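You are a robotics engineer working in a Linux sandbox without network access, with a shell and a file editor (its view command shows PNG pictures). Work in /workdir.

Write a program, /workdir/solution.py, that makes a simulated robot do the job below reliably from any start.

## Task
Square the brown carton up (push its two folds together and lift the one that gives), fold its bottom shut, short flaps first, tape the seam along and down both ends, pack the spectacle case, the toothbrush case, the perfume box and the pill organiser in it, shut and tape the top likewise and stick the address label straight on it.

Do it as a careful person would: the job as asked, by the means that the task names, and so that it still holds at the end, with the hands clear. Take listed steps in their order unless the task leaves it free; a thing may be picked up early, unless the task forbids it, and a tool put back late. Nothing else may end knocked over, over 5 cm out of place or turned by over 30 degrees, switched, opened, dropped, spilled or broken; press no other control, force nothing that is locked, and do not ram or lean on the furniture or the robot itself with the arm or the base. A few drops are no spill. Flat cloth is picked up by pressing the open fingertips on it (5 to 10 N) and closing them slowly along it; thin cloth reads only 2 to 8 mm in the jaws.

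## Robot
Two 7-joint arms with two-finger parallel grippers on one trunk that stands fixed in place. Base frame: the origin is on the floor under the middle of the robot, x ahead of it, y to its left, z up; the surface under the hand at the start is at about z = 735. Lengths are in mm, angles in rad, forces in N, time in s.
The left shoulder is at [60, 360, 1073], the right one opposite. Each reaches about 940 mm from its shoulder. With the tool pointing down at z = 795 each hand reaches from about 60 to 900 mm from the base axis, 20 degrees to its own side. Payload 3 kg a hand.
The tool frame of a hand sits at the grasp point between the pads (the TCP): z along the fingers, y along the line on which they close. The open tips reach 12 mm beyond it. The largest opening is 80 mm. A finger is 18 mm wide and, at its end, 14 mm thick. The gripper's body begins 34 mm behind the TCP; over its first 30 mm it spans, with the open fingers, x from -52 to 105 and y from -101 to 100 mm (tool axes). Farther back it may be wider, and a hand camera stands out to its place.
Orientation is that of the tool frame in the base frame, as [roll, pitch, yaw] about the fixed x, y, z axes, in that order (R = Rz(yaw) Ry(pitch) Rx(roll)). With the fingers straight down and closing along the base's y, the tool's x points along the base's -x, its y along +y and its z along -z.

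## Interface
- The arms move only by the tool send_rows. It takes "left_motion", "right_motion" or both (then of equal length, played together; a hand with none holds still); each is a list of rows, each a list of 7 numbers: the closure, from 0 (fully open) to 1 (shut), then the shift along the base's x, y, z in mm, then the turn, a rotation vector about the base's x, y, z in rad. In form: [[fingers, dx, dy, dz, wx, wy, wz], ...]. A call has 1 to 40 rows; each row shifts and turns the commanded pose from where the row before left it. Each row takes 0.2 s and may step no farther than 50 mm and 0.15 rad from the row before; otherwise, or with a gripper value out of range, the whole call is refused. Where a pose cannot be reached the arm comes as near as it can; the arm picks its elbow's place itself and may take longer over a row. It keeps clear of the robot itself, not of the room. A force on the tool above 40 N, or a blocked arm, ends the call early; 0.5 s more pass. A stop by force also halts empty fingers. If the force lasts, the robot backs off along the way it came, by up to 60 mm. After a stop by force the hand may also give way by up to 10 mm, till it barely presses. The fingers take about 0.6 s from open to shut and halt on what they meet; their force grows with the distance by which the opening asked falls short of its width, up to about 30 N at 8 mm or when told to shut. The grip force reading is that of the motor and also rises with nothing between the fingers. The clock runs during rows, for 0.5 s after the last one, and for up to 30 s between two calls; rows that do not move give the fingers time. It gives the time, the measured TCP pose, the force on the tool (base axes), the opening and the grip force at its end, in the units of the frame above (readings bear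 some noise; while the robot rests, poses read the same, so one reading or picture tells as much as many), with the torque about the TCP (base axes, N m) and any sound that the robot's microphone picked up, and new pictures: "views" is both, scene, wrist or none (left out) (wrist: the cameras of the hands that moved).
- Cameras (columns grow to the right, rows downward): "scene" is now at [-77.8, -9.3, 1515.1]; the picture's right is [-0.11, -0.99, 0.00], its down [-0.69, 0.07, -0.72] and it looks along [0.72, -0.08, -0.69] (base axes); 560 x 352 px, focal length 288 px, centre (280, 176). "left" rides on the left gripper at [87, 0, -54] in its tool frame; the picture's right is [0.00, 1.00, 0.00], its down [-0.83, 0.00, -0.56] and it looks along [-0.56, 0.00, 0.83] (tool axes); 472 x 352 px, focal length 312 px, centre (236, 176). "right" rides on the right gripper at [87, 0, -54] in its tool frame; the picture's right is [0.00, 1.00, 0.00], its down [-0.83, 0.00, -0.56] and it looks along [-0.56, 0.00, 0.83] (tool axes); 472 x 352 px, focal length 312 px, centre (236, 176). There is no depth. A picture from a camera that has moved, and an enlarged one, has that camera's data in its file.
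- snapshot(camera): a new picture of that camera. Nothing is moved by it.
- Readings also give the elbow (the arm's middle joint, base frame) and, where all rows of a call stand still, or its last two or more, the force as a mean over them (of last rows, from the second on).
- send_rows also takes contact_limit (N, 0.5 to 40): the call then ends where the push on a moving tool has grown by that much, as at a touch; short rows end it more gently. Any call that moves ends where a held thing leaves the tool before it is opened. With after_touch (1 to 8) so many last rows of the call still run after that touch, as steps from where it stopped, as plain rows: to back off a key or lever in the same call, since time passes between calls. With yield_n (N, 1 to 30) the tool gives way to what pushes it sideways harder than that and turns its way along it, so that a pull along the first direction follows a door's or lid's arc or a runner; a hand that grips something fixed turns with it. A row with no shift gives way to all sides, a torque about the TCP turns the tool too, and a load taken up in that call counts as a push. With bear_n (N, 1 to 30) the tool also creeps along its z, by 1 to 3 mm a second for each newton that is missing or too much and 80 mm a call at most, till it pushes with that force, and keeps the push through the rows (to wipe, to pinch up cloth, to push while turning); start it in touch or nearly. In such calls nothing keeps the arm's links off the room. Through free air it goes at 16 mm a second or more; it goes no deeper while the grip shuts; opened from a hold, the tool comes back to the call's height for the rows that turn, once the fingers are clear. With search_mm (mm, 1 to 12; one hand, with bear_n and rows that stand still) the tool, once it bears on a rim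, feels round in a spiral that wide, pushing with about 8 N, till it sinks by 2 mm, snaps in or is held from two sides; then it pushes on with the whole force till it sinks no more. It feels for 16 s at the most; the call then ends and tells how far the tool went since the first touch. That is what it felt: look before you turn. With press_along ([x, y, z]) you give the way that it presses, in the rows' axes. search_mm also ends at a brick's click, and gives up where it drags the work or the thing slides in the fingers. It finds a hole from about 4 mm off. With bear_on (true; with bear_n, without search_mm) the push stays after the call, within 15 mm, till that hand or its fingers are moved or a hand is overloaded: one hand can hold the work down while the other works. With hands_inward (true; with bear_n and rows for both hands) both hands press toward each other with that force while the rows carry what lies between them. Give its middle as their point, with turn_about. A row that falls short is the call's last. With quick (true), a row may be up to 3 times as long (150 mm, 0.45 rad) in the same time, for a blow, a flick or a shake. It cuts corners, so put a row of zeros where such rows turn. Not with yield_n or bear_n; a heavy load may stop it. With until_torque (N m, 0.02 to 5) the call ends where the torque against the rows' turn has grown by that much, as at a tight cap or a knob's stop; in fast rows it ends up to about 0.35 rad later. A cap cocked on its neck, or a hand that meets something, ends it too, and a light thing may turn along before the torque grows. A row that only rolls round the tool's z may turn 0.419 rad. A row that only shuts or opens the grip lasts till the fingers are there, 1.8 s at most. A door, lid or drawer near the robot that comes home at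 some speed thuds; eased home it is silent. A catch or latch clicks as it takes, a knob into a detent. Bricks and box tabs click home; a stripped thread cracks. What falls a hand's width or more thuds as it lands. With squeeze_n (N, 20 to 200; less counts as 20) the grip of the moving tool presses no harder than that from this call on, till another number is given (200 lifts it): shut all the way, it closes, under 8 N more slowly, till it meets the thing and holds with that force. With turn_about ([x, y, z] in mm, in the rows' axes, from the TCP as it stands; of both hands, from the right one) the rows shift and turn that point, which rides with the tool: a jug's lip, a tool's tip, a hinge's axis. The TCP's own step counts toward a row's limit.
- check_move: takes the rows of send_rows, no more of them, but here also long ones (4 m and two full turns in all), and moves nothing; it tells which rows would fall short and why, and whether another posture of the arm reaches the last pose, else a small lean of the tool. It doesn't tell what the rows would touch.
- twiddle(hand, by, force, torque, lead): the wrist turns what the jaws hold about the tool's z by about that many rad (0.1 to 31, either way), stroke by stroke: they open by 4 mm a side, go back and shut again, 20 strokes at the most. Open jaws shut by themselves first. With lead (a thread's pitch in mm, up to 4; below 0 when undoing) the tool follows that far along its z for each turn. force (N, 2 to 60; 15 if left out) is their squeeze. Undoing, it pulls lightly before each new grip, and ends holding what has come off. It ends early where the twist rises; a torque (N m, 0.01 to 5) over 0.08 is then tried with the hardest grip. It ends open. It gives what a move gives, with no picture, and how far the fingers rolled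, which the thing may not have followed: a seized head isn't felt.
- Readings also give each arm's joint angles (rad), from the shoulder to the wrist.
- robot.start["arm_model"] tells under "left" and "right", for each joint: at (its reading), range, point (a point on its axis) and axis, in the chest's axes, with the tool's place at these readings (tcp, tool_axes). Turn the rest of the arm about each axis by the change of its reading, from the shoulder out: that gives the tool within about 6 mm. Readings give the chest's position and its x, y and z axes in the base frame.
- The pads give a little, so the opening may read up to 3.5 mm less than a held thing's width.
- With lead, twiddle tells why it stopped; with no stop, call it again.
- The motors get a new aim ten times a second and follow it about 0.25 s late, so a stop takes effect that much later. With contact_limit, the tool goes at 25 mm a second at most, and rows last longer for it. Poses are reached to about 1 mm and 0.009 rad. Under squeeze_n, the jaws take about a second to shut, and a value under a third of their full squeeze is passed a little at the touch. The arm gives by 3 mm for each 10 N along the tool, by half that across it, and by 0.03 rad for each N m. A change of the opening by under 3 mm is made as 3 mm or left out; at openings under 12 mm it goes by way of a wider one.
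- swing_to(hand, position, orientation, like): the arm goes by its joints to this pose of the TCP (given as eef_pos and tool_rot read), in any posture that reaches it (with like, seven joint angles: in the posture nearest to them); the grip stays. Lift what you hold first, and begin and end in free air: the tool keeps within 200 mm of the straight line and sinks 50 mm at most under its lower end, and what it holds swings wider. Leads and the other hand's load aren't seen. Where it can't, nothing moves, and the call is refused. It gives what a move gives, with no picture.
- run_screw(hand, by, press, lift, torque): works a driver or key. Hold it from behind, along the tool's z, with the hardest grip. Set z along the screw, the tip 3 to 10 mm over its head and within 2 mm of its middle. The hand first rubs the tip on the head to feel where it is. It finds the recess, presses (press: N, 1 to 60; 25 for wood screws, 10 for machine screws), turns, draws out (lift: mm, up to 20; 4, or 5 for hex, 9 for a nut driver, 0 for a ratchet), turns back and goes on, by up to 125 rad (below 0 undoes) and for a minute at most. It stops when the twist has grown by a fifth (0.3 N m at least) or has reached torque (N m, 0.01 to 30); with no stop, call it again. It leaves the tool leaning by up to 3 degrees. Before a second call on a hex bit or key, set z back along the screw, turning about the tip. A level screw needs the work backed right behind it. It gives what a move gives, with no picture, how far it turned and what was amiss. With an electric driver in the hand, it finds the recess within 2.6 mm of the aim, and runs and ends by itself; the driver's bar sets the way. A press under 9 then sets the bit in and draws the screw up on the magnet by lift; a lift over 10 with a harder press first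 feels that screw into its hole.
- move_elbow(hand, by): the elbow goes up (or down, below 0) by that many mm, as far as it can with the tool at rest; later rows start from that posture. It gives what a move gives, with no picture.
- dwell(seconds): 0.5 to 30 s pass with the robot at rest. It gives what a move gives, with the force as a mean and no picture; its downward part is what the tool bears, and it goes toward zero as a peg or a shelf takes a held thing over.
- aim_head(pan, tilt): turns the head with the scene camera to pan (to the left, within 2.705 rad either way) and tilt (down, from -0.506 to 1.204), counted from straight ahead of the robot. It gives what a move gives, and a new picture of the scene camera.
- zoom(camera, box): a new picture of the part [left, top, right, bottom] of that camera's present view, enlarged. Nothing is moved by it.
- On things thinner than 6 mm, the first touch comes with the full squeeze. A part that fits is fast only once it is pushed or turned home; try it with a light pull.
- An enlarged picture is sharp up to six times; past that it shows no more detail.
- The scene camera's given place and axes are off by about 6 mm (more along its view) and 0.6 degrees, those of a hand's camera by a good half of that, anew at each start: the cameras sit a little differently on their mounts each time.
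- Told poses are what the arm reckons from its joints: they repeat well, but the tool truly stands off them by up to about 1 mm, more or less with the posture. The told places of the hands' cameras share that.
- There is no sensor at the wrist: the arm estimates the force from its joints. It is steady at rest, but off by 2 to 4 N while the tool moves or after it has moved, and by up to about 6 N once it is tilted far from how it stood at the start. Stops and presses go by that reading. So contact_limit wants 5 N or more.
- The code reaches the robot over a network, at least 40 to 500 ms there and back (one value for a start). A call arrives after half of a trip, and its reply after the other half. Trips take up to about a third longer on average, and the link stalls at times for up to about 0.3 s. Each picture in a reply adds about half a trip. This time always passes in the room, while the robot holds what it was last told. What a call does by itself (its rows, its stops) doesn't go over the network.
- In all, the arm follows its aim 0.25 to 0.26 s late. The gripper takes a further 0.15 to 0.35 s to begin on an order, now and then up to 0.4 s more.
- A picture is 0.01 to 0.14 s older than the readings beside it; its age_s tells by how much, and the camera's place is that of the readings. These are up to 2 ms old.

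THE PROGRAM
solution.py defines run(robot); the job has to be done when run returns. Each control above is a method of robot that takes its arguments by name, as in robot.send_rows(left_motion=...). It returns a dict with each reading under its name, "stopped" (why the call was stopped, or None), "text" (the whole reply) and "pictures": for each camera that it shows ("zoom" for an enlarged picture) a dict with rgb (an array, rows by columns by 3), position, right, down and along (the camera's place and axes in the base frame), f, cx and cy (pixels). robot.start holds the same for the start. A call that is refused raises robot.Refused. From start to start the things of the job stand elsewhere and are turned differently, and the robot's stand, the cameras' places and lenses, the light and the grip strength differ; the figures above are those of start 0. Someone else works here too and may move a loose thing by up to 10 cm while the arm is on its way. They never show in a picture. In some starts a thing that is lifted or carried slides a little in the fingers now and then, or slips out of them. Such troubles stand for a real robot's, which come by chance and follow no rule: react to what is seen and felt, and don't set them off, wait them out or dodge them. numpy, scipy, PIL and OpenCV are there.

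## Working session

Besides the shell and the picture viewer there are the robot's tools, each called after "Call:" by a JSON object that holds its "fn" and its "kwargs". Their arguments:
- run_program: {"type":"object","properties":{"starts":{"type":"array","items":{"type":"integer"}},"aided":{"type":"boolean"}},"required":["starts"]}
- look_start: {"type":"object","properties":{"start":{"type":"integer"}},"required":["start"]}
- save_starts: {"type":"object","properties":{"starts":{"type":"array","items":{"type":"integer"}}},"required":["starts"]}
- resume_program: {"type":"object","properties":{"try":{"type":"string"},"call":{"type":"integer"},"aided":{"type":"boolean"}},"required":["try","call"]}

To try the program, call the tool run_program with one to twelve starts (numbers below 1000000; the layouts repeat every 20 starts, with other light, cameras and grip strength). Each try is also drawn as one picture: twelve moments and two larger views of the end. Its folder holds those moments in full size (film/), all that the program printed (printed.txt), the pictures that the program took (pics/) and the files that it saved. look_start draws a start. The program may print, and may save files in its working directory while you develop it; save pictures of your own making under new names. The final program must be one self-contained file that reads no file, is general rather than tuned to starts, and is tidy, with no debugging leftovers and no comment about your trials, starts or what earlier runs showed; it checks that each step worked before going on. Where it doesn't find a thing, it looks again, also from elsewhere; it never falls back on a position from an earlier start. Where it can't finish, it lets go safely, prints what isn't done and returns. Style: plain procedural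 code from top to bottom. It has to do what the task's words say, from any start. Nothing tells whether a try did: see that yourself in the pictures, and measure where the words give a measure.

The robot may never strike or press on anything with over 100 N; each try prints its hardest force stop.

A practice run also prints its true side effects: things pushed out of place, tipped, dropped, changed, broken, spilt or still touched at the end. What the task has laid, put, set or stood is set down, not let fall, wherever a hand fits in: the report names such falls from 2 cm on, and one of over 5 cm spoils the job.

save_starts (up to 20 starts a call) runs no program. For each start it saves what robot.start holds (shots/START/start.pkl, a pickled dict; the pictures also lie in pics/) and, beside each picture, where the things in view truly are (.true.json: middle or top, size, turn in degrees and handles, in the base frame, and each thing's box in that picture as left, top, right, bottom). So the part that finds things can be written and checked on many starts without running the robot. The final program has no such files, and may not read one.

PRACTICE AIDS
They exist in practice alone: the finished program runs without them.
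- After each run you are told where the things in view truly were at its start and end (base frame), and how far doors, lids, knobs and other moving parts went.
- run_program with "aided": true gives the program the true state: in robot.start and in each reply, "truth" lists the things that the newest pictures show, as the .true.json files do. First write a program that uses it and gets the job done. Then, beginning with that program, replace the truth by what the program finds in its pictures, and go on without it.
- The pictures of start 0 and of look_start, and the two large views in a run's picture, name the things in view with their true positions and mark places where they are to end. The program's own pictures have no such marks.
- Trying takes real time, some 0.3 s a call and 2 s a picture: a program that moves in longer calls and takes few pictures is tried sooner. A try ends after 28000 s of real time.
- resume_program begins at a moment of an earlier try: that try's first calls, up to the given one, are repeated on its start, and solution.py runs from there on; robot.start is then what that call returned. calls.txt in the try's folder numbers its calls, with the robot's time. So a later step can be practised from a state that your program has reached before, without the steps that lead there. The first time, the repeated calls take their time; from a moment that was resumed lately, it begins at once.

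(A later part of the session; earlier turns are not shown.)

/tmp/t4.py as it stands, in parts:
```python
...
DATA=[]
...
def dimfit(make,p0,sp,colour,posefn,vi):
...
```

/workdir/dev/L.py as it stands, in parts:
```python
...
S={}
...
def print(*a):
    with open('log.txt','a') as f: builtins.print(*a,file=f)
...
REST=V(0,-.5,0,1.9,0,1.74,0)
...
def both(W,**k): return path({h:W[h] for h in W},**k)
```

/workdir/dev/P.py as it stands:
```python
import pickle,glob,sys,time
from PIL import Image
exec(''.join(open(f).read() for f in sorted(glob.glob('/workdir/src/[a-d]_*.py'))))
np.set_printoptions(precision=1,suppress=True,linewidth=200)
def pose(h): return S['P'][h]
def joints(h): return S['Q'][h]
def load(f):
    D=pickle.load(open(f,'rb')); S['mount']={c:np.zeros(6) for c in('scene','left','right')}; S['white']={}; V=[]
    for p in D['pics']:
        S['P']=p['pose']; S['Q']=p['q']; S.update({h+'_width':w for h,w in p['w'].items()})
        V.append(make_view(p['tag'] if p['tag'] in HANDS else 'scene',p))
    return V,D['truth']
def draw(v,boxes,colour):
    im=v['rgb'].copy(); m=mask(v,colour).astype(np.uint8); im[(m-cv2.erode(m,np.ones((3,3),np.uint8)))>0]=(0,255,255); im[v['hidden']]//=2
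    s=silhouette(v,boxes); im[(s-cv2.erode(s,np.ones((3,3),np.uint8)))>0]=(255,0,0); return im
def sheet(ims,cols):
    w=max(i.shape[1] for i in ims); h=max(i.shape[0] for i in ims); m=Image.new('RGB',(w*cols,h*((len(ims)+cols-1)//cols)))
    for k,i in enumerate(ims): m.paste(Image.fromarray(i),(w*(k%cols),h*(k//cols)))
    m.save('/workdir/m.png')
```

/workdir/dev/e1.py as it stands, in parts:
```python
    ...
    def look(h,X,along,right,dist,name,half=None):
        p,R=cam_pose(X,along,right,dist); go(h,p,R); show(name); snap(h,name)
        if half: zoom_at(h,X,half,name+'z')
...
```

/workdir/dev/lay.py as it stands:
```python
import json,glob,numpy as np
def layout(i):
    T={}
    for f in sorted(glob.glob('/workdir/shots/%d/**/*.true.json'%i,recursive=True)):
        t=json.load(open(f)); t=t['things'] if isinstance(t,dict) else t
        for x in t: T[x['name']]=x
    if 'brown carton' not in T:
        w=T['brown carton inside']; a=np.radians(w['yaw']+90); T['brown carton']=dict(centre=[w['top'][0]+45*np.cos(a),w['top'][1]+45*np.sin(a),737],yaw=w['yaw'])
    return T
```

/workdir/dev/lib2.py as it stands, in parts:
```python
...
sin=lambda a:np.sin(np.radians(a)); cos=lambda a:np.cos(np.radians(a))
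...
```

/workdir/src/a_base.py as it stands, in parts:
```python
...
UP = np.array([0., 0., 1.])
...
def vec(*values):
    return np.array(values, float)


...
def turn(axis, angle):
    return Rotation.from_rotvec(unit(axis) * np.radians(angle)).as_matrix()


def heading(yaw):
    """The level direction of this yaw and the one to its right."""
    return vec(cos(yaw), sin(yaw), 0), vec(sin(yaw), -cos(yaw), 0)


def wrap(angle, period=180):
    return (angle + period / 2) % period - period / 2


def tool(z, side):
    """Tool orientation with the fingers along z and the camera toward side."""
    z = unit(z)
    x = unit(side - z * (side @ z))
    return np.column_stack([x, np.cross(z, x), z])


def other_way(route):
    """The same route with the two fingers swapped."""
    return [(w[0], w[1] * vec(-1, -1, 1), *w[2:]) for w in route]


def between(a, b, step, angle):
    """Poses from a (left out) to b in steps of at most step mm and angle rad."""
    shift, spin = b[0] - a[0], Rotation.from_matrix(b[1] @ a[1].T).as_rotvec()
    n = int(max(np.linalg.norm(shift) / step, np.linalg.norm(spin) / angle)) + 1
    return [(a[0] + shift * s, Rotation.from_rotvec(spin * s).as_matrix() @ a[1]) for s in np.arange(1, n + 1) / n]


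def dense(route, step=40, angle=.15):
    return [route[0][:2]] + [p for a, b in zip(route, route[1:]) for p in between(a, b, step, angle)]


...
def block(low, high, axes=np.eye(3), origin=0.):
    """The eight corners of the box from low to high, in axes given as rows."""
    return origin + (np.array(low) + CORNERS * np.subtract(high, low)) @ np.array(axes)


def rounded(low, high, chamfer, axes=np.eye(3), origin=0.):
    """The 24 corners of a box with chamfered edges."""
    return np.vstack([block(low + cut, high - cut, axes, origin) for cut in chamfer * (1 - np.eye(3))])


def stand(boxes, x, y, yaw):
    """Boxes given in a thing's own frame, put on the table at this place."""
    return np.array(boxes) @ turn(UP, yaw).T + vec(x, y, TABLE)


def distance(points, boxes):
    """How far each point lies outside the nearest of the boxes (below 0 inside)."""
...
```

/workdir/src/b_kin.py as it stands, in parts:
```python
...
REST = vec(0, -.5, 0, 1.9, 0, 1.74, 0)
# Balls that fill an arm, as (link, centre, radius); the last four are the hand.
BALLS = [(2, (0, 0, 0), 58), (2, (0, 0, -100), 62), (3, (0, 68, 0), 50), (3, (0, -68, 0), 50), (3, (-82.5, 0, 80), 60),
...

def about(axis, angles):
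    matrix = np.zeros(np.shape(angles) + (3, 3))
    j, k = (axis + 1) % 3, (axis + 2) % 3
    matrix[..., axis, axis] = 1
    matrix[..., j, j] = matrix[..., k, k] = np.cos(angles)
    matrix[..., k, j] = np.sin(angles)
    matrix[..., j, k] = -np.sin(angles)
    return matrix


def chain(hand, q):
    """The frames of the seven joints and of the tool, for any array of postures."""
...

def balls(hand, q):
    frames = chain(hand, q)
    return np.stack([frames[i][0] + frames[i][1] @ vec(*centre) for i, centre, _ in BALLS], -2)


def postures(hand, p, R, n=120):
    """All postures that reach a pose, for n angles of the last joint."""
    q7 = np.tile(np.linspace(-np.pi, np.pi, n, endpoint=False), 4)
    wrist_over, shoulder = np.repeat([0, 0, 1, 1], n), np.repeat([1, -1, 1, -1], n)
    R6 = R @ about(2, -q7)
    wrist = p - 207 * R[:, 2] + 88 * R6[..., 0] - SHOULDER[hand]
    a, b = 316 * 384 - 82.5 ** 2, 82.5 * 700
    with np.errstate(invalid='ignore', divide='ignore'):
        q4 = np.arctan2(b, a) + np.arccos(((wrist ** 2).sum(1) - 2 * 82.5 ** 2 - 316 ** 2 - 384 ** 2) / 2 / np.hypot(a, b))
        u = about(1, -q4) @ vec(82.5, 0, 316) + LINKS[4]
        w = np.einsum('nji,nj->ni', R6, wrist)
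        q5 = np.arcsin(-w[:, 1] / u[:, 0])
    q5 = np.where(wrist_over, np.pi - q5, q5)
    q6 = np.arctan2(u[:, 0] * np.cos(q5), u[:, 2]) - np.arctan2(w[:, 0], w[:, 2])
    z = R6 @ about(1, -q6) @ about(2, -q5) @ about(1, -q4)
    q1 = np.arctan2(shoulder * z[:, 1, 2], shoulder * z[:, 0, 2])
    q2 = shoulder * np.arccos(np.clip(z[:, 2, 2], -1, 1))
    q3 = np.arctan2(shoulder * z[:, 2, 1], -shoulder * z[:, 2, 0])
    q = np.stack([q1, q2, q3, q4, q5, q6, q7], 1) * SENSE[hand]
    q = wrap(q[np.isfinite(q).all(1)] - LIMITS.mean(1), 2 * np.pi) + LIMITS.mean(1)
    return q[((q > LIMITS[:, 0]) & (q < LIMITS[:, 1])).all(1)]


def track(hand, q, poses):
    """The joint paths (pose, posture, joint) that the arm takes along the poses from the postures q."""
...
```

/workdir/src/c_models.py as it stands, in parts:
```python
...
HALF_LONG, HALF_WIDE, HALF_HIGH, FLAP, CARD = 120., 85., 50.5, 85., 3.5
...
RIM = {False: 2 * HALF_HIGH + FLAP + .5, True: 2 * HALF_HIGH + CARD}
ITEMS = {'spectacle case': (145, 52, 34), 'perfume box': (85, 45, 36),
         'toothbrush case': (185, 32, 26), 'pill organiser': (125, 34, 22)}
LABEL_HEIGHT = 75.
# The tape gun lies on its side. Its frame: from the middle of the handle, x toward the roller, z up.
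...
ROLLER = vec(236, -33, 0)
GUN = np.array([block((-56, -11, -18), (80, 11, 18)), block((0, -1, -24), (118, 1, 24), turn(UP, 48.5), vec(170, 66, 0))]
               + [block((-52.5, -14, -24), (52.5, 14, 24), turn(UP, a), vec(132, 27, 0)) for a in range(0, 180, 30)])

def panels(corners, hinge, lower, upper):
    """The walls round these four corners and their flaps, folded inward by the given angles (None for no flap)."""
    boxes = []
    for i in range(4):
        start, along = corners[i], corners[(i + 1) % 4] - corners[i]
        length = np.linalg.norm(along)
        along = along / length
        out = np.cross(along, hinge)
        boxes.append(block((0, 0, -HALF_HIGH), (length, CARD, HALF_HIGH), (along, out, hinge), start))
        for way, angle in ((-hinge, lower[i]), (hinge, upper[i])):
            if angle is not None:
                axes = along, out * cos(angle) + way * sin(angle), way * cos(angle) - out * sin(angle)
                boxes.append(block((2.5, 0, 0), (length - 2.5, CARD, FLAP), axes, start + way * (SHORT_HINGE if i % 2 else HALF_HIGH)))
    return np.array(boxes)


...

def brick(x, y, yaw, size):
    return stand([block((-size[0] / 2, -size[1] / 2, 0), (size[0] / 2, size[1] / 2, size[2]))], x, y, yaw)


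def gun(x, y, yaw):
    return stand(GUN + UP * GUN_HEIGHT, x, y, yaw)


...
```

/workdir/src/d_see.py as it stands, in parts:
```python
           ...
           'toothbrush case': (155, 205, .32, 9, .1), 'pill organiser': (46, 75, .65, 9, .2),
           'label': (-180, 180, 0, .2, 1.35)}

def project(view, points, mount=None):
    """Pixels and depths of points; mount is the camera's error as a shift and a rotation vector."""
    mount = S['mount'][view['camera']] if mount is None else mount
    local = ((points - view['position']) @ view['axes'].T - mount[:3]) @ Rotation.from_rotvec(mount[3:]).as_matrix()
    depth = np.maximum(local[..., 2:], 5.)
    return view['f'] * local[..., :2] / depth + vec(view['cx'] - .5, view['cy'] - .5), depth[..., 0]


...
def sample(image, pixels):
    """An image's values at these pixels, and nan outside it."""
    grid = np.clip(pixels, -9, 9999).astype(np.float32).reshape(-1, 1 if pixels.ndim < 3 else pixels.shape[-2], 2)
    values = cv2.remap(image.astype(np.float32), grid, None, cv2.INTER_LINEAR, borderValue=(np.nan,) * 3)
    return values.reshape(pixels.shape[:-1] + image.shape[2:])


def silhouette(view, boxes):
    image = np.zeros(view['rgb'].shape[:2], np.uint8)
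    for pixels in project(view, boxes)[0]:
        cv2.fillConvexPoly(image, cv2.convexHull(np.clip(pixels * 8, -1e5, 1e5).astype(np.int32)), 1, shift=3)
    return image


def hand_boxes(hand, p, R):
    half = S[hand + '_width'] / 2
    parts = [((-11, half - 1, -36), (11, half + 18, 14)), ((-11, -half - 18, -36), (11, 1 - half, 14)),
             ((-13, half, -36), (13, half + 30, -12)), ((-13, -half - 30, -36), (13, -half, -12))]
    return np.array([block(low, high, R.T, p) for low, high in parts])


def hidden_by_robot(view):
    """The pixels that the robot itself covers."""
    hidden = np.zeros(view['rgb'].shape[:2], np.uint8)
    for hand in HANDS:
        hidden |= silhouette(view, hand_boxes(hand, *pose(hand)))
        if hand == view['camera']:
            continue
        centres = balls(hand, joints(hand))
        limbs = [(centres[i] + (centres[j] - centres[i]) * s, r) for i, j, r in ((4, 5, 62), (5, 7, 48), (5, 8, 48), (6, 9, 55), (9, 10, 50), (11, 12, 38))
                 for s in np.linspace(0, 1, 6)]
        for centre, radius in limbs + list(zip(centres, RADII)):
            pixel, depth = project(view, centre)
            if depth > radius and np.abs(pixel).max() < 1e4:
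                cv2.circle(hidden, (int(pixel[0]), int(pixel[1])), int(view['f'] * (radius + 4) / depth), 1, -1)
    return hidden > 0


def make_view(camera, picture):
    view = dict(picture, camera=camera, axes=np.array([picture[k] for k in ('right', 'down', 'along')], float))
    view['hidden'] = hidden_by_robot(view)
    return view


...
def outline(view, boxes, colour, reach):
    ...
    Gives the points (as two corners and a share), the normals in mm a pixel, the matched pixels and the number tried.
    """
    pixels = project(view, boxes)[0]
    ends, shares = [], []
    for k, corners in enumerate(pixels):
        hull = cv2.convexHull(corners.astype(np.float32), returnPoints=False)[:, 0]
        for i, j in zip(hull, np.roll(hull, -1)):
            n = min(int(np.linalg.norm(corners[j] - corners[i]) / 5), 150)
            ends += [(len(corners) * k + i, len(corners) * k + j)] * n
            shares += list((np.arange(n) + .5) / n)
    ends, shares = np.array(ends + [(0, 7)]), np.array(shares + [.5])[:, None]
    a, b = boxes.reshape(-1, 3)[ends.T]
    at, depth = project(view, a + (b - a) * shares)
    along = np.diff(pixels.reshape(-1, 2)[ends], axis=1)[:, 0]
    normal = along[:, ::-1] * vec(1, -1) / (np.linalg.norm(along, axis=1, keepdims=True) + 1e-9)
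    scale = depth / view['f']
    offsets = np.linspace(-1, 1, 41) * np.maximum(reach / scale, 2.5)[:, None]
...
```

View /workdir/m.png

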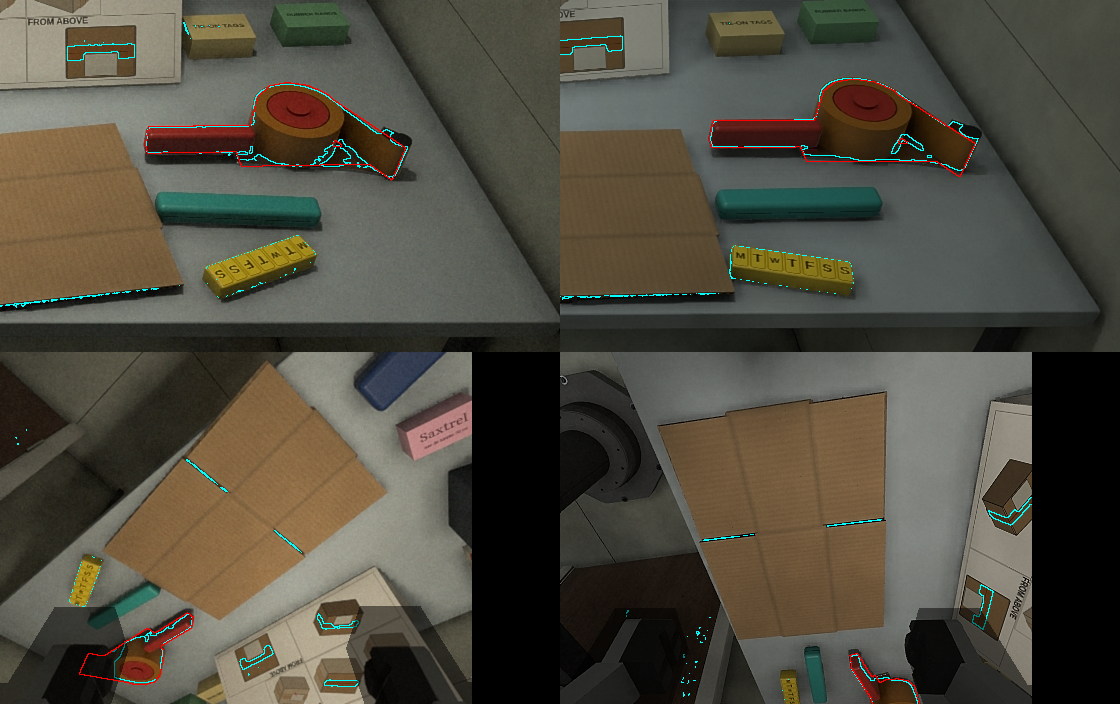

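```bash
cd /workdir; python3 - <<'E'
s=open('src/a_base.py').read()
i=s.index('def rounded'); j=s.index('def stand(')
open('src/a_base.py','w').write(s[:i]+s[j:])
s=open('src/d_see.py').read()
s=s.replace("ends += [(len(corners) * k + i, len(corners) * k + j)] * n","ends += [(8 * k + i, 8 * k + j)] * n")
s=s.replace("""           'label': (-180, 180, 0, .2, 1.35)}""","""           'label': (-180, 180, 0, .2, 1.35), 'table': (-180, 180, 0, .085, .5)}""")
open('src/d_see.py','w').write(s)
s=open('src/c_models.py').read()
i=s.index('GUN = np'); j=s.index('def panels')
s=s[:i]+'''GUN = np.array([block((-57, -8, -15), (80, 8, 15)), block((59, -20, -29), (240, 12, -26)),
                block((0, -1, -25), (134, 1, 25), turn(UP, 59.7), vec(165, 64, 0))]
               + [block((-49, -13, -25), (49, 13, 25), turn(UP, a), vec(132, 27, 0)) for a in range(0, 180, 30)])


'''+s[j:]
open('src/c_models.py','w').write(s)
E
cat > /tmp/t5.py <<'E'
exec(open('/tmp/t4.py').read().split('for n,size in ITEMS')[0])
for n,size in ITEMS.items():
    dimfit(lambda l,w,h:[block((-l/2,-w/2,0),(l/2,w/2,h))],list(size),vec(3,3,3),n,lambda T:(*T[n]['centre'][:2],T[n]['yaw']),range(2,10))
ims=[]
for V,T in DATA:
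    v=V[0]; X,Y=np.mgrid[1250:400:-4,650:-900:-4]; uv=project(v,np.stack([X,Y,0*X+735.],-1))[0]
    m=sample(v['table'],uv)>.5; im=np.nan_to_num(sample(v['rgb'],uv)).astype(np.uint8); im[m,2]=255
    _,lab,st,_=cv2.connectedComponentsWithStats(cv2.morphologyEx(m.astype(np.uint8),cv2.MORPH_OPEN,np.ones((3,3),np.uint8)))
    k=1+st[1:,4].argmax(); M=lab==k; t=T['brown carton back wall']['centre']; a=T['brown carton inside']['yaw']; c=vec(*t[:2])-170*heading(a)[0][:2]
    print(c,'near',X[M].min(),X[M].min()-c[0].round(),'left',Y[M].max()-c[1].round(),'right',Y[M].min()-c[1].round(),'gun',vec(*T['red tape gun']['handles'][0][:2])-c.round(),T['red tape gun']['yaw']); ims.append(im)
sheet(ims[:9],3)
E
python3 /tmp/t5.py
```

```text
spectacle case [135.9  40.5  33.2] med 1.24 1007 1137
perfume box [82.9 43.4 37.2] med 0.83 1367 1419
toothbrush case [178.8  23.4  24.9] med 0.72 1675 1722
pill organiser [120.5  28.5  21.7] med 0.70 1253 1284
[704.6 -30.1] near 542 -163.0 left 400.0 right -728.0 gun [  93. -399.] -80.0
[688.3  52.3] near 490 -198.0 left 446.0 right -770.0 gun [ 123. -353.] -89.0
[698.8  13.6] near 546 -153.0 left 420.0 right -724.0 gun [ 208. -403.] -85.0
[737.  53.] near 490 -247.0 left 421.0 right -711.0 gun [  76. -360.] -80.0
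[704.  61.] near 450 -254.0 left 429.0 right -719.0 gun [  87. -421.] -74.0
[660.  59.] near 470 -190.0 left 451.0 right -769.0 gun [ 189. -375.] -91.0
[701.9 -13. ] near 586 -116.0 left -193.0 right -685.0 gun [ 204. -368.] -95.0
[737. -47.] near 486 -251.0 left 425.0 right -699.0 gun [  76. -360.] -80.0
[751. -21.] near 518 -233.0 left 443.0 right -673.0 gun [ 112. -372.] -90.0
[737.  53.] near 522 -215.0 left 421.0 right -715.0 gun [  76. -360.] -80.0
[690.2 -17.6] near 578 -112.0 left 460.0 right -736.0 gun [ 184. -355.] -97.0
```

View /workdir/m.png

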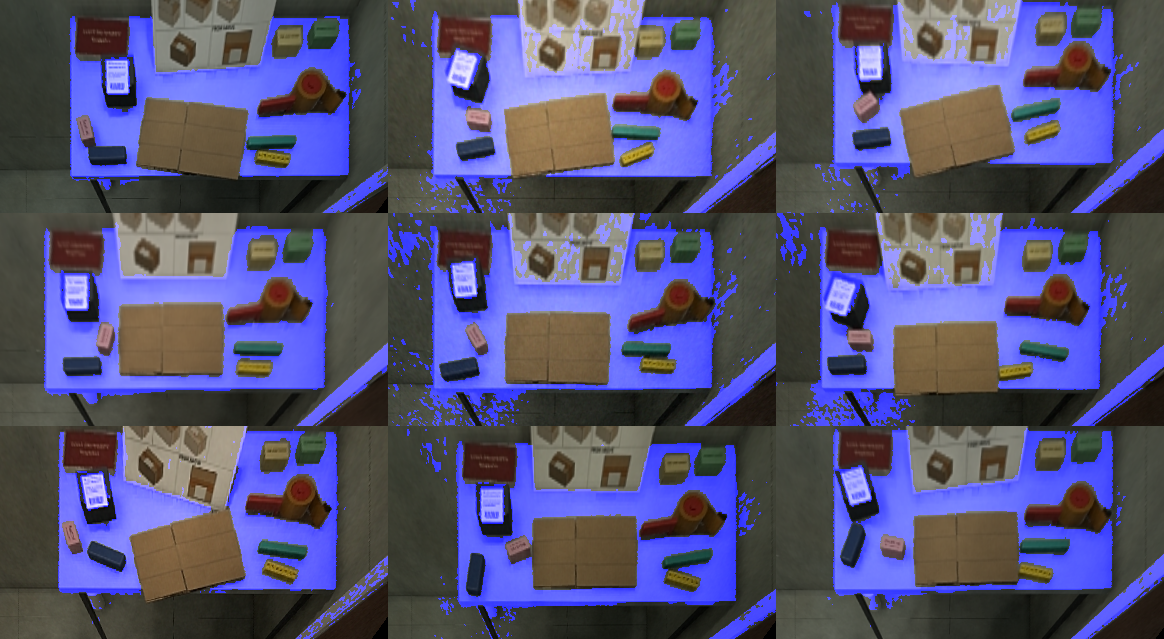

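```bash
cd /workdir/src; python3 - <<'E'
s=open('b_kin.py').read()
i=s.index('# Balls that fill'); j=s.index('def about')
s=s[:i]+'''# Balls that fill an arm, as (link, centre, radius), and a hand without its fingers, as (centre, radius).
ARM_BALLS = [(2, (0, 0, 0), 58), (2, (0, 0, -100), 62), (3, (0, 68, 0), 50), (3, (0, -68, 0), 50),
             (3, (-82.5, 0, 80), 60), (4, (0, 0, -200), 62), (4, (0, 0, 0), 58), (4, (0, 85, 0), 48),
             (4, (0, -85, 0), 48), (6, (0, 0, -35), 50), (6, (0, 0, 60), 50)]
ARM_RADII = np.array([ball[2] for ball in ARM_BALLS])
HAND_BALLS = np.array([(0, y, z, r) for y in (-80, -54, -27, 0, 27, 54, 80) for z, r in ((-56, 23), (-80, 27))]
                      + [(-37, 0, -60, 15), (-37, 0, -80, 15), (55, 0, -68, 16), (86, 0, -62, 19)])


'''+s[j:]
i=s.index('def balls'); j=s.index('def postures')
s=s[:i]+'''def arm_balls(hand, q):
    frames = chain(hand, q)
    return np.stack([frames[i][0] + frames[i][1] @ vec(*centre) for i, centre, _ in ARM_BALLS], -2)


def hand_balls(p, R, closure=0.):
    """Rows of centre and radius that fill a hand with its fingers."""
    half = 40 * (1 - closure)
    fingers = [(0, side * (half + r - 1), z, r) for side in (1, -1) for z, r in ((5, 8), (-9, 10), (-24, 13))]
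    balls = np.vstack([fingers, HAND_BALLS])
    return np.c_[p + balls[:, :3] @ R.T, balls[:, 3]]


def swept(route):
    """The balls of a hand all along a route."""
    return np.vstack([hand_balls(*route[0])] + [hand_balls(p, R, *b[2:]) for a, b in zip(route, route[1:]) for p, R in between(a, b, 12, .12)])


def room(balls, boxes):
    return (distance(balls[:, :3], boxes) - balls[:, 3]).min()


'''+s[j:]
open('b_kin.py','w').write(s)
s=open('d_see.py').read()
i=s.index('def hand_boxes'); j=s.index('def make_view')
s=s[:i]+'''def hidden_by_robot(view):
    """The pixels that the robot itself covers."""
    hidden = np.zeros(view['rgb'].shape[:2], np.uint8)
    for hand in HANDS:
        p, R = pose(hand)
        half = S[hand + '_width'] / 2
        fingers = [block((-11, side * (half - 1), -36), (11, side * (half + thick), tip), R.T, p)
                   for side in (1, -1) for thick, tip in ((18, 14), (30, -12))]
        hidden |= silhouette(view, np.array(fingers))
        if hand == view['camera']:
            continue
        arm = np.c_[arm_balls(hand, joints(hand)), ARM_RADII]
        limbs = [np.linspace(arm[i], arm[j], 6) for i, j in ((0, 1), (4, 5), (5, 7), (5, 8), (6, 9), (9, 10))]
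        balls = np.vstack(limbs + [arm, hand_balls(p, R)[6:]])
        for pixel, depth, radius in zip(*project(view, balls[:, :3]), balls[:, 3]):
            if depth > radius and np.abs(pixel).max() < 1e4:
                cv2.circle(hidden, (int(pixel[0]), int(pixel[1])), int(view['f'] * (radius + 6) / depth), 1, -1)
    return hidden > 0


'''+s[j:]
s=s.replace("'table': (-180, 180, 0, .085, .5)","'table': (-180, 180, 0, .1, .72)")
open('d_see.py','w').write(s)
s=open('c_models.py').read()
s=s.replace('''ITEMS = {'spectacle case': (145, 52, 34), 'perfume box': (85, 45, 36),
         'toothbrush case': (185, 32, 26), 'pill organiser': (125, 34, 22)}
''','''# The things to pack, in order: their size, and how much smaller their round edges make them look.
ITEMS = {'spectacle case': ((145, 52, 34), 10), 'perfume box': ((85, 45, 36), 2),
         'toothbrush case': ((185, 32, 26), 7), 'pill organiser': ((125, 34, 22), 5)}
''')
s=s.replace('''def brick(x, y, yaw, size):
    return stand([block((-size[0] / 2, -size[1] / 2, 0), (size[0] / 2, size[1] / 2, size[2]))], x, y, yaw)
''','''def brick(x, y, yaw, size):
    return stand([block((-size[0] / 2, -size[1] / 2, 0), (size[0] / 2, size[1] / 2, size[2]))], x, y, yaw)
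''')
s=s.rstrip('\n')+'''


def feeder(x, y, yaw):
    """The feeder under the label at this place, with the label's free end."""
    return stand([block((-33, -60, 0), (85, 60, LABEL_HEIGHT)), block((-57, -38, LABEL_HEIGHT - 3), (0, 38, LABEL_HEIGHT))], x, y, yaw)


'''
open('c_models.py','w').write(s)
E
cat > e_routes.py <<'E'
# ---------------------------------------------------------------- routes

def tip_at(point, z, side, closure):
    """The waypoint that puts the middle between the fingertips on a point."""
    R = tool(z, side)
    return point - 12 * R[:, 2], R, closure


def raised(waypoint, shift):
    return (waypoint[0] + shift, *waypoint[1:])


def carton_axes(place, upright):
    """The seam's direction u, the direction w to its right, and points from the middle of the upper hinge lines."""
    u, w = heading(place[2])
    return u, w, lambda a, b, h: vec(place[0], place[1], TABLE + RIM[upright] + h) + u * a + w * b


def squaring_routes(flat, goal):
    """Stages of (step, {hand: route}) that square the flat carton up and stand it at goal, bottom flaps up."""
    def pair(middle, frame, left, right, lean):
        ways = []
        for side, offset in ((1, left), (-1, right)):
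            R = frame @ turn(vec(1, 0, 0), -side * lean) @ tool(-UP, vec(0, side, 0))
            ways.append((middle + frame @ offset - R @ vec(-9, 0, 12), R, .45))
        return ways

    def folds(angle, push):
        """Where the two folds are when the walls have opened by this angle and the right fold has risen."""
        tilt = angle * .415
        return (vec(-9, 205 - 240 * (1 - cos(tilt)) - push, 3.5 + 240 * sin(tilt) + min(angle, 1)),
                vec(-9, -205 + 170 * (1 - cos(angle - tilt)) + push, 9 + 170 * sin(angle - tilt) - min(angle, 3)))

    def lying(angle, push, height=0):
        return pair(vec(flat[0], flat[1], TABLE + height), turn(UP, flat[2]), *folds(angle, push), 7)

    def carried(x, y, z, angle, lean, roll, yaw):
        half = np.sqrt(240 ** 2 + 170 ** 2 + 2 * 240 * 170 * cos(angle)) / 2 - 2
        return pair(vec(x, y, z), turn(UP, yaw) @ turn(vec(0, 1, 0), roll), vec(-9, half, 0), vec(-9, -half, 0), lean)

    start = vec(flat[0], flat[1], TABLE) + turn(UP, flat[2]) @ (sum(folds(60, 3)) / 2 * vec(0, 1, 1))
    air, down = vec(goal[0] - 50, goal[1] + 40, 950), vec(goal[0], goal[1], TABLE + HALF_HIGH + FLAP + .5)
    keys = np.array([(*start, 60, 7, 0, flat[2]), (*(start + air)[:2] / 2, 940, 75, 50, 0, flat[2] / 2),
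                     (*air, 85, 90, 0, 0), (*air, 95, 90, 90, 0), (*down + 26 * UP, 126, 90, 90, 0),
                     (*down, 126, 90, 90, 0), (*down, 60, 90, 90, 0)])
    stages = [(45, [lying(0, -9, 130)]), (15, [lying(0, -9, 45), lying(0, -9, 10)]), (5, [lying(0, -9)]), (4, [lying(0, 7)]),
              (5, [lying(6, 7), lying(12, 7), lying(20, 6), lying(28, 5)]), (10, [lying(45, 4), lying(60, 3)])]
    for a, b, n in zip(keys, keys[1:], (16, 12, 20, 14, 5, 20)):
        stages.append((45, [carried(*key) for key in np.linspace(a, b, n + 1)[1:]]))
    stages.append((45, [[raised(way, 150 * UP) for way in stages[-1][1][-1]]]))
    return [(step, {hand: [both[i] for both in ways] for i, hand in enumerate(HANDS)}) for step, ways in stages]


def dragging_routes(place, goal, upright, flaps):
    """Routes that pinch one of the flaps (0 to 3, standing up) and drag the carton to goal."""
    routes = []
    spin = wrap(goal[2] - place[2])
    for flap in flaps:
        def pinch(share, height, closure):
            u, w, at = carton_axes(place[:3] + share * vec(goal[0] - place[0], goal[1] - place[1], spin), upright)
            if flap % 2:
                return at((2 - flap) * (HALF_LONG + CARD / 2), 0, 60 + height), tool(-UP, w), closure
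            return at(0, (1 - flap) * (HALF_WIDE + CARD / 2), 67 + height), tool(-UP, u), closure

        route = [pinch(0, 90, .4), pinch(0, 0, .4)] + [pinch(s, 0, 1) for s in np.linspace(0, 1, 9)] + [pinch(1, 0, .4), pinch(1, 90, .4)]
        routes += [route, other_way(route)]
    return routes


def closing_routes(place, upright, spread):
    """The parts of both hands in shutting the upper flaps, of which the long ones stand out by spread degrees."""
    u, w, at = carton_axes(place, upright)

    def level(depth, b, h, closure, pitch, roll=0):
        side = UP * cos(roll) - w * sin(roll)
        return tip_at(at(HALF_LONG - depth, b, h), -u * cos(pitch) - side * sin(pitch), side, closure)

    def pinch(angle, closure, depth=33):
        return level(depth, HALF_WIDE - 68 * sin(angle) + 1.75 * cos(angle), 68 * cos(angle) + 1.75 * sin(angle), closure, 8, angle)

    def straddle(depth, b, h):
        return tip_at(at(depth + 40 - HALF_LONG, b, h) + 9 * leaning[:, 0], leaning[:, 2], w, 0.)

    def above(a, b, h):
        return tip_at(at(a, b, h), -UP, -u, 0.)

    def hook(angle, depth, gap):
        """One open finger behind the near long flap, depth below its edge."""
        edge = at(50, -HALF_WIDE, 0) + (w * sin(angle) + UP * cos(angle)) * FLAP - (w * cos(angle) - UP * sin(angle)) * CARD
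        back, across = w * sin(angle * .45) + UP * cos(angle * .45), w * cos(angle * .45) - UP * sin(angle * .45)
        return tip_at(edge + across * (40 - gap) - back * depth, -back, -u, 0.)

    leaning = tool(w * sin(25) - UP * cos(25), w)
    near_short = [(-15, 10, 130), (-15, 10, 62), (-3, 10, 62), (29, 10, 55), (52, 6, 35), (56, 6, 29)]
    far_short = [(-25, 130), (-15, 58), (0, 58), (34, 54), (34, 25), (34, -8)]
    held = straddle(80, 2, -6)
    return {
        'shorts': {'left': [level(d, 40, h + 8.5, 1., 15) for d, h in far_short], 'right': [straddle(*x) for x in near_short]},
        'hold shorts': {'right': [straddle(63, 2, 11), straddle(80, 2, 7), held]},
        'reach long': {'left': [level(-20, 40, 25, 1., 15), pinch(-spread, .3, -20), pinch(-spread, .3)]},
        'first long': {'left': [pinch(a, 1.) for a in np.linspace(-spread, 62, int((62 + spread) / 8) + 1)]},
        'cross over': {'right': [raised(held, UP * h - w * 15) for h in (25, 125)] + [above(50, -57, 120)] * (spread > 20)
                       + [hook(-spread, -35, 16), hook(-spread, 22, 16)]},
        'second long': {'right': [hook(a, 16 - a / 10, 0) for a in np.arange(10 - spread, -4, 10)]
                        + [above(50, 70 * sin(a) - 3.5 * cos(a) - 45, 70 * cos(a) + 3.5 * sin(a)) for a in (10, 20, 32, 43)] + [above(50, 0, 36)]},
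        'let go': {'left': [pinch(62, .75), pinch(62, .75, -20)]},
        'press': {'right': [above(50, 0, 3)]},
        'take over': {'left': [level(-20, 0, 40, 0., 20), level(30, 0, 25, 0., 20), level(30, 0, 3, 0., 20)]},
        'shift': {'right': [above(50, 0, 40), above(-85, 0, 40), above(-85, 0, 10), above(-85, 0, -1)]}}


def hold(place, upright, beside, height):
    """The left hand's waypoint over the shut flaps: across the seam, or beside the way of the tape gun."""
    u, w, at = carton_axes(place, upright)
    a, b, bearing, lean, closure = (60, 60, 18, 45, .4) if beside else (58, -2, 42, 24, 0.)
    out = w * cos(bearing) + u * sin(bearing)
    return tip_at(at(a, b, height + 2 + 9 * sin(lean)), -out * sin(lean) - UP * cos(lean), out, closure)


def gun_grasp(slide=0., lift=0., pitch=0.):
    """The right hand's pose in the gun's frame."""
    return vec(56 + slide, 0, 2.5 + lift), tool(vec(sin(28 + pitch), 0, -cos(28 + pitch)), vec(1, 0, 0))


def taping_routes(place, upright, grasp):
    """Stages of (step, route) that roll the gun up one end, along the seam and down the other end."""
    u, w, at = carton_axes(place, upright)

    def roller(a, h, tilt):
        nose = -u * sin(tilt) - UP * cos(tilt)
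        frame = np.column_stack([nose, np.cross(-w, nose), -w])
        return at(a, 0, h) + frame @ (grasp[0] - ROLLER), frame @ grasp[1], 1.

    stages = [(45, [(-160, 130, -10)]), (20, [(-160, 70, -25), (-150, -66, -25)]), (8, [(-140, -66, -25)]),
              (4, [(-126, -62, -25), (-124, -35, -25), (-123, -3, -25)]),
              (5, [(-127, 14, -25), (-121, 18, -25), (-111, 16, -25), (-100, 11, -20)]), (8, [(-60, 11, 0)]),
              (12, [(60, 11, 15), (110, 11, 38)]), (6, [(122, 12, 50), (132, 10, 56), (137, 2, 58), (136, -7, 58)]),
              (5, [(127, -10, 58), (125, -30, 58), (123, -62, 58)]), (20, [(170, -50, 50), (170, 60, 45)])]
    return [(step, [roller(*x) for x in ways]) for step, ways in stages]


def turning_route(hand, place, goal):
    """One hand's part in turning the carton over about a diagonal, with a corner between its fingers."""
    def corner(middle, bearing, roll, pitch, gap):
        axis = heading(bearing)[0]
        out = axis if hand == 'left' else -axis
        z = -out * cos(pitch) - UP * sin(pitch)
        return tip_at(middle + out * (135.3 + gap + 9 * sin(pitch)), z, turn(axis, roll) @ -UP, .55)

    first, last = (place[2] - 32.8) % 180, 92
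    start, end = vec(place[0], place[1], TABLE + 126), vec(goal[0], goal[1], TABLE + 74)
    air = (start + end) / 2 + UP * 116
    return ([corner(start + 110 * UP, first, 0, 15, 50), corner(start, first, 0, 15, 30)]
            + [corner(start + h * UP, first, 0, 15, -3) for h in (0, 15)]
            + [corner(air, (first + last) / 2, roll, 0, -3) for roll in range(0, 181, 15)]
            + [corner(end + h * UP, last, 180, 15, gap) for h, gap in ((15, -3), (0, -3), (0, 35), (110, 55))])


def spreading_route(hand, place, upright):
    """One hand's part in bending a long flap far outward, so that it stays out of the way."""
    u, w, at = carton_axes(place, upright)
    out = w * np.sign(w[1]) * (1 if hand == 'left' else -1)
    near = out[0] < 0

    def finger(angle):
        lean = np.interp(angle, [0, 60, 130], [30, 10, 10] if near else [0, -5, -5])
        point = at(0, 0, 0) + out * (HALF_WIDE - max(0, lean - angle) * .3) + np.interp(angle, [0, 60], [65, 55]) * (out * sin(angle) + UP * cos(angle))
        return tip_at(point + (UP * sin(angle) - out * cos(angle)) * 9 * abs(cos(angle + lean)), -out * sin(lean) - UP * cos(lean), out, 1.)

    return ([raised(finger(-10), 90 * UP + out * 80 * near), raised(finger(-10), 45 * UP)]
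            + [finger(a) for a in (-10, 15, 30, 45, 60, 75, 90, 110, 130, 110, 90, 60)] + [raised(finger(60), 120 * UP)])


E
cat > /tmp/t6.py <<'E'
exec(open('/workdir/dev/P.py').read()); exec(open('/workdir/src/e_routes.py').read()); exec(open('/workdir/dev/lay.py').read())
GUNS={0:(798,-429,-80),1:(811,-301,-89),2:(907,-389,-85),3:(813,-307,-80),4:(791,-360,-74),5:(849,-316,-91),6:(906,-381,-95),7:(813,-407,-80),8:(863,-393,-90),9:(813,-307,-80),10:(874,-373,-97),11:(798,-301,-89),14:(809,-446,-87),16:(813,-307,-80)}
def things(i):
    T=layout(i); c=T['brown carton']; flat=vec(*(vec(*c['centre'][:2])+85*heading(c['yaw'])[0][:2]),c['yaw']+90); B={}
    for n,(size,_) in ITEMS.items():
        if n in T: B[n[:4]]=brick(*T[n]['centre'][:2],T[n]['yaw'],size)
    if 'address label' in T: B['feed']=feeder(*T['address label']['centre'][:2],T['address label']['yaw']+90)
    if i in GUNS: B['gun']=gun(*GUNS[i])
    return flat,B,c['centre'][1]
if __name__=='__main__':
  for i in range(20):
    flat,B,cy=things(i); C=vec(690,np.clip(cy-75,-95,-20),128); out=[]
    St=squaring_routes(flat,C)
    K={'folds':np.vstack([swept([w for s in St[:6] for w in s[1][h]]) for h in HANDS]),'stand':np.vstack([swept([w for s in St[6:] for w in s[1][h]]) for h in HANDS]),
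       'circ':np.array([[C[0]+140*cos(a),C[1]+140*sin(a),745,12] for a in range(0,360,8)]),'flip':np.vstack([swept(turning_route(h,C,C)) for h in HANDS])}
    R=closing_routes(C,True,67); K['top']=np.vstack([swept([w for p in R.values() for w in p.get(h,[])]) for h in HANDS])
    for k,b in K.items():
        bad=['%s %d'%(n,room(b,x)) for n,x in B.items() if room(b,x)<8 and (k!='top' or n in('feed','gun'))]
        if bad: out.append(k+': '+', '.join(bad))
    print(i,C[1],len(B),' | '.join(out))
E
python3 /tmp/t6.py
```

```text
0 -95.0 6 folds: toot -14, feed -2
1 -23.0 6 folds: toot -8 | stand: spec 4
2 -61.0 6 folds: toot -6 | stand: spec 4 | flip: spec 7
3 -22.0 6 folds: perf -10 | stand: perf 2 | flip: perf 5
4 -20.0 6 stand: perf 5
5 -20.0 6 folds: pill 1 | stand: perf 7
6 -88.11351469801495 6 folds: spec 4 | stand: spec 4 | flip: spec 7
7 -95.0 6 folds: perf -11 | stand: perf 5 | flip: feed 3
8 -95.0 6 folds: perf 4, toot -3
9 -22.0 6 
10 -92.0 6 folds: toot 0 | stand: perf 5
11 -24.0 6 folds: perf 3, toot 0 | stand: perf 2 | flip: perf 5
12 -20.0 5 folds: feed -16 | flip: feed -5 | top: feed -16
13 -95.0 5 stand: perf 2 | circ: spec -6 | flip: perf 6, feed 0
14 -95.0 6 folds: feed 3 | stand: perf 5 | flip: feed -4 | top: feed -6
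15 -95.0 5 
16 -22.0 6 
17 -38.0 5 folds: toot -7
18 -54.0 5 stand: spec 4 | flip: spec 7
19 -95.0 5 folds: pill -3
```

```bash
cd /workdir/src; sed -i 's/vec(-9, 205 - 240/vec(-12, 205 - 240/; s/vec(-9, -205 + 170/vec(-12, -205 + 170/; s/vec(-9, half, 0), vec(-9, -half, 0)/vec(-12, half, 0), vec(-12, -half, 0)/' e_routes.py; cat > f_move.py <<'E'
# ---------------------------------------------------------------- moving

def call(name, **arguments):
    reply = getattr(S['robot'], name)(**arguments)
    S.update(reply)
    return reply


def pose(hand):
    return vec(*S[hand + '_eef_pos']), Rotation.from_euler('xyz', S[hand + '_tool_rot']).as_matrix()


def joints(hand):
    return vec(*S[hand + '_joint angles'])


def other(hand):
    return HANDS[hand == 'left']


def move(routes, step=45, angle=.14, **options):
    """Play the hands' routes together. True if it ended at a touch that was asked for; any other stop is an error."""
    rows, aim = {hand: [] for hand in routes}, dict(S['aim'])
    for ways in zip(*routes.values()):
        changes = {}
        for hand, way in zip(routes, ways):
            changes[hand] = np.r_[way[0] - aim[hand][0], Rotation.from_matrix(way[1] @ aim[hand][1].T).as_rotvec()]
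            aim[hand] = way[:2]
            S['closure'][hand] = way[2] if len(way) > 2 else S['closure'][hand]
        n = int(max(max(np.linalg.norm(c[:3]) / step, np.linalg.norm(c[3:]) / angle) for c in changes.values()) - 1e-6) + 1
        for hand in routes:
            rows[hand] += [np.r_[S['closure'][hand], changes[hand] / n].tolist()] * n
    count = len(rows[hand])
    for part in np.array_split(np.arange(count), (count + 39) // 40):
        stopped = call('send_rows', **{hand + '_motion': rows[hand][part[0]:part[-1] + 1] for hand in routes}, **options)['stopped']
        if stopped:
            break
    for hand in routes:
        S['aim'][hand] = pose(hand) if stopped or 'bear_n' in options else aim[hand]
    if stopped and 'contact_limit' not in options:
        raise RuntimeError('a move was stopped: ' + stopped)
    return bool(stopped)


def go(hand, *route, **options):
    return move({hand: route}, **options)


def shift(hand, by, **options):
    return go(hand, raised(S['aim'][hand], by), **options)


def grip(hand, closure, **options):
    go(hand, (*S['aim'][hand], closure), **options)
    return S[hand + '_width']


def bear_down(hand, force):
    """Press down and keep the push while the other hand works."""
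    go(hand, *[S['aim'][hand]] * 8, bear_n=force, press_along=[0, 0, -1], bear_on=True)


def crowding(gap, wanted):
    return 10 * np.clip(1 - gap / wanted, 0, None) ** 2


def room_boxes():
    """The wall to the right of the table and the door frame that stands out from it."""
    near, right, _ = S['table']
    return [block((-500, right - 500, 0), (1500, right - 15, 2500)), block((-500, right - 500, 0), (near + 10, right + 105, 2500))]


def strain(hand, q, avoid=()):
    """How near the postures come to the joints' limits, the room, the things and the balls to avoid."""
    margin = np.minimum(q - LIMITS[:, 0], LIMITS[:, 1] - q)
    margin[..., 3] = np.minimum(margin[..., 3], q[..., 3] - .45)
    balls = arm_balls(hand, q)
    boxes = room_boxes() + [box for name in ('carton', 'feeder') for box in S['boxes'].get(name, ())]
    gap = np.minimum(distance(balls, boxes), balls[..., 2] - TABLE - 45) - ARM_RADII
    cost = crowding(margin, .35).sum(-1) + crowding(gap.min(-1), 30)
    if len(avoid):
        squares = (balls ** 2).sum(-1)[..., None] - 2 * balls @ avoid[:, :3].T + (avoid[:, :3] ** 2).sum(1)
        cost += crowding(((np.sqrt(np.maximum(squares, 0)) - avoid[:, 3]).min(-1) - ARM_RADII).min(-1), 50)
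    return cost


def plan(hand, routes, avoid=(), like=None):
    """The easiest of the routes, as (cost, the posture to begin it in, route)."""
    best = (np.inf, None, None)
    for route in routes:
        poses = dense(route)
        q = postures(hand, *poses[0])
        if len(q):
            path = track(hand, q, poses)
            miss = np.linalg.norm(chain(hand, path)[-1][0] - np.array([p for p, _ in poses])[:, None], axis=-1)
            cost = (strain(hand, path, avoid) + miss ** 2).max(0)
            if like is None:
                cost += .5 * (path[..., 1:3] ** 2).sum(-1).mean(0) + .05 * ((q - REST) ** 2).sum(1)
            else:
                cost += 10 * ((q - like) ** 2).sum(1)
            if cost.min() < best[0]:
                best = (cost.min(), q[cost.argmin()], route)
    return best


def swing_straight(hand, q, splits=3):
    """Go to a posture by the joints, in halves where the whole way is refused."""
    p, R = chain(hand, q)[-1]
    try:
        reply = call('swing_to', hand=hand, position=p.tolist(), orientation=Rotation.from_matrix(R).as_euler('xyz').tolist(), like=q.tolist())
    except S['robot'].Refused:
        if not splits:
            raise RuntimeError('the %s arm cannot swing there' % hand)
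        swing_straight(hand, (joints(hand) + q) / 2, splits - 1)
        return swing_straight(hand, q, splits - 1)
    S['aim'][hand] = pose(hand)
    if reply['stopped']:
        raise RuntimeError('a swing was stopped: ' + reply['stopped'])


def swing(hand, q):
    """Go to a posture, by way of higher ones if the straight way comes near something."""
    def higher(q):
        p, R = chain(hand, q)[-1]
        return np.clip(track(hand, q, between((p, R), (p + 120 * UP, R), 40, 1))[-1, 0], LIMITS[:, 0] + .1, LIMITS[:, 1] - .1)

    def cost(way):
        path = np.vstack([np.linspace(a, b, 14)[1:] for a, b in zip([now] + way, way)])
        fingers = np.vstack([hand_balls(p, R) for p, R in zip(*chain(hand, path)[-1])])
        apart = np.linalg.norm(fingers[:, None, :3] - arm[:, :3], axis=-1) - fingers[:, 3:] - arm[:, 3]
        return strain(hand, path, arm).max() + crowding(min(room(fingers, boxes), apart.min()), 30) + .5 * len(way)

    now = joints(hand)
    arm = np.vstack([np.c_[arm_balls(other(hand), joints(other(hand))), ARM_RADII], hand_balls(*pose(other(hand)))])
    boxes = room_boxes() + [box for thing in S['boxes'].values() for box in thing]
    ways = [[q], [higher(q), q], [higher(now), q], [higher(now), higher(q), q], [REST, q], [higher(now), REST, higher(q), q]]
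    for posture in min(ways, key=cost):
        if np.abs(posture - joints(hand)).max() > .02:
            swing_straight(hand, posture)


def enter(hand, routes, **options):
    """Swing to the beginning of the easiest route and give that route."""
    cost, q, route = plan(hand, routes, **options)
    if cost > 100:
        raise RuntimeError('out of the reach of the %s arm' % hand)
    swing(hand, q)
    go(hand, route[0])
    return route


def rest(*hands):
    for hand in hands or HANDS:
        swing(hand, REST)


E
cat > /tmp/t7.py <<'E'
exec(open('/workdir/dev/P.py').read()); exec(open('/workdir/src/e_routes.py').read()); exec(open('/workdir/src/f_move.py').read())
from multiprocessing import Pool
GUN_POSTURE=vec(1.35,.75,-1.5,1.8,1.86,.91,-1.52)
def job(a):
    up,x,y,psi=a; C=vec(x,y,psi); S['table']=(560,min(y+75,60)-680,450); S['boxes']={'carton':stand([block((-124,-89,0),(124,89,RIM[up]+4))],*C)}
    R=closing_routes(C,up,67*up); c=[plan(h,[[w for p in R.values() for w in p.get(h,[])]])[0] for h in HANDS]
    r=[w for s in taping_routes(C,up,gun_grasp()) for w in s[1]]; ct,q,_=plan('right',[r]); P=dense(r); T=track('right',q,P)[:,0]
    av=np.vstack([np.c_[arm_balls('right',t),ARM_RADII] for t in T[::2]]+[hand_balls(*p)[[6,18,22]] for p in P[::2]])
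    ch,qh,_=plan('left',[[hold(C,up,1,0)]],av)
    return '%4.1f %4.1f %4.1f%s %4.1f'%(*np.minimum(c,99),min(ct,99),'*' if abs(q-GUN_POSTURE).max()>.9 else ' ',min(ch,99))
import os; print(os.cpu_count())
with Pool(4) as P:
  for up in(0,1):
    for x in(670,695,720):
        for y in(-110,-80,-50,-20):
            print(up,x,'%4d'%y,' | '.join(P.map(job,[(bool(up),x,y,p) for p in(122,126,130,134)])))
E
time OMP_NUM_THREADS=1 python3 /tmp/t7.py
```

```text
2
0 670 -110  1.3  1.1  5.6   1.4 |  4.3  1.2  6.4   1.0 | 10.1  1.4 10.6   0.9 | 19.5  1.5 13.2   0.7
0 670  -80  0.7  0.9  8.4   1.1 |  2.6  1.1  6.4   1.5 |  7.0  1.2  5.1   1.0 | 14.9  1.4  7.4   0.8
0 670  -50  0.5  0.8  8.2   1.1 |  1.5  1.0  3.7   0.8 |  4.5  1.1  2.3   1.3 | 10.3  1.3  3.5   0.9
0 670  -20  0.8  0.8 14.9   1.0 |  1.2  0.9  5.1   0.9 |  2.6  1.0  3.5   0.7 |  6.9  1.2  5.6   0.7
0 695 -110  0.9  1.0  4.3   5.8 |  3.2  1.2  2.5   2.2 |  8.2  1.3  4.5   1.4 | 16.8  1.6  9.9   0.9
0 695  -80  0.6  0.9  3.5   2.1 |  1.9  1.1  6.4   2.1 |  5.6  1.2  7.6   1.2 | 12.4  1.4  9.4   0.9
0 695  -50  0.5  0.8 10.6   9.9 |  1.1  1.0  8.0   1.0 |  3.5  1.1  2.9   1.5 |  8.6  1.3  4.2   1.0
0 695  -20  0.4  0.8 10.4   1.4 |  0.8  0.9  6.1   1.1 |  2.0  1.0  3.3   0.9 |  5.8  1.2  7.3   0.8
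0 720 -110  0.7  1.0  7.4  99.0 |  2.3  1.2  3.7  99.0 |  6.6  1.4  5.0   2.0 | 14.3  1.7 11.0   1.1
0 720  -80  0.5  0.9  5.1  99.0 |  1.3  1.1  2.5  13.4 |  4.4  1.3  8.0   1.8 | 10.4  1.5  9.7   1.2
0 720  -50  0.4  0.9  6.2  99.0 |  0.7  1.0  1.8   2.3 |  2.7  1.2  3.8   2.1 |  7.2  1.4  4.4   1.4
0 720  -20  0.4  0.9 12.7   7.0 |  0.4  0.9  8.0   1.5 |  1.4  1.1  3.6   2.1 |  4.7  1.3  7.8   1.1
1 670 -110  1.1  1.2  6.4   1.2 |  3.3  1.3 15.2   1.6 |  8.5  1.2 21.6   1.1 | 16.6  1.3 28.5   0.9
1 670  -80  0.8  0.9  8.8   2.8 |  1.9  1.1 10.6   0.9 |  5.6  1.2 17.9   0.9 | 12.3  1.2 24.2   0.8
1 670  -50  0.6  0.8 10.8   3.9 |  1.2  0.9  4.9   0.9 |  3.3  1.1 14.2   1.0 |  8.5  1.2 19.8   0.8
1 670  -20  0.6  0.8 14.0   4.1 |  0.8  0.9 10.9   1.7 |  1.8  1.0 10.4   0.8 |  5.3  1.1 16.4   0.8
1 695 -110  0.9  0.9  8.5  22.3 |  2.4  1.1 16.0   3.2 |  7.0  1.2 22.3   1.4 | 14.5  1.3 29.0   1.0
1 695  -80  0.7  0.9  6.7  14.0 |  1.5  1.0 12.7   2.8 |  4.4  1.1 18.5   1.4 | 10.6  1.2 26.1   1.0
1 695  -50  0.6  0.8 12.0  15.6 |  1.0  0.9  5.2   1.3 |  2.6  1.0 15.9   1.5 |  7.1  1.1 21.3   1.0
1 695  -20  0.5  0.8 16.3  14.1 |  0.7  0.9  9.2   2.9 |  1.5  1.0 10.6   0.9 |  4.4  1.1 16.9   1.0
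1 720 -110  0.8  1.0  9.0  99.0 |  1.8  1.1 17.5  99.0 |  5.6  1.2 23.5   2.8 | 12.5  1.4 29.9   1.3
1 720  -80  0.7  0.9  7.1  99.0 |  1.2  1.0 13.8  21.0 |  3.5  1.1 18.9   2.2 |  8.9  1.3 26.3   1.3
1 720  -50  0.6  0.9 10.4  99.0 |  0.9  0.9  6.1   6.1 |  2.0  1.0 15.3   2.1 |  5.9  1.2 22.8   1.3
1 720  -20  0.6  0.9 19.6  56.5 |  0.6  0.9  9.9  12.2 |  1.2  1.0 11.7   1.2 |  3.5  1.2 17.6   1.4
real	0m11.937s
user	0m21.871s
sys	0m0.574s
```

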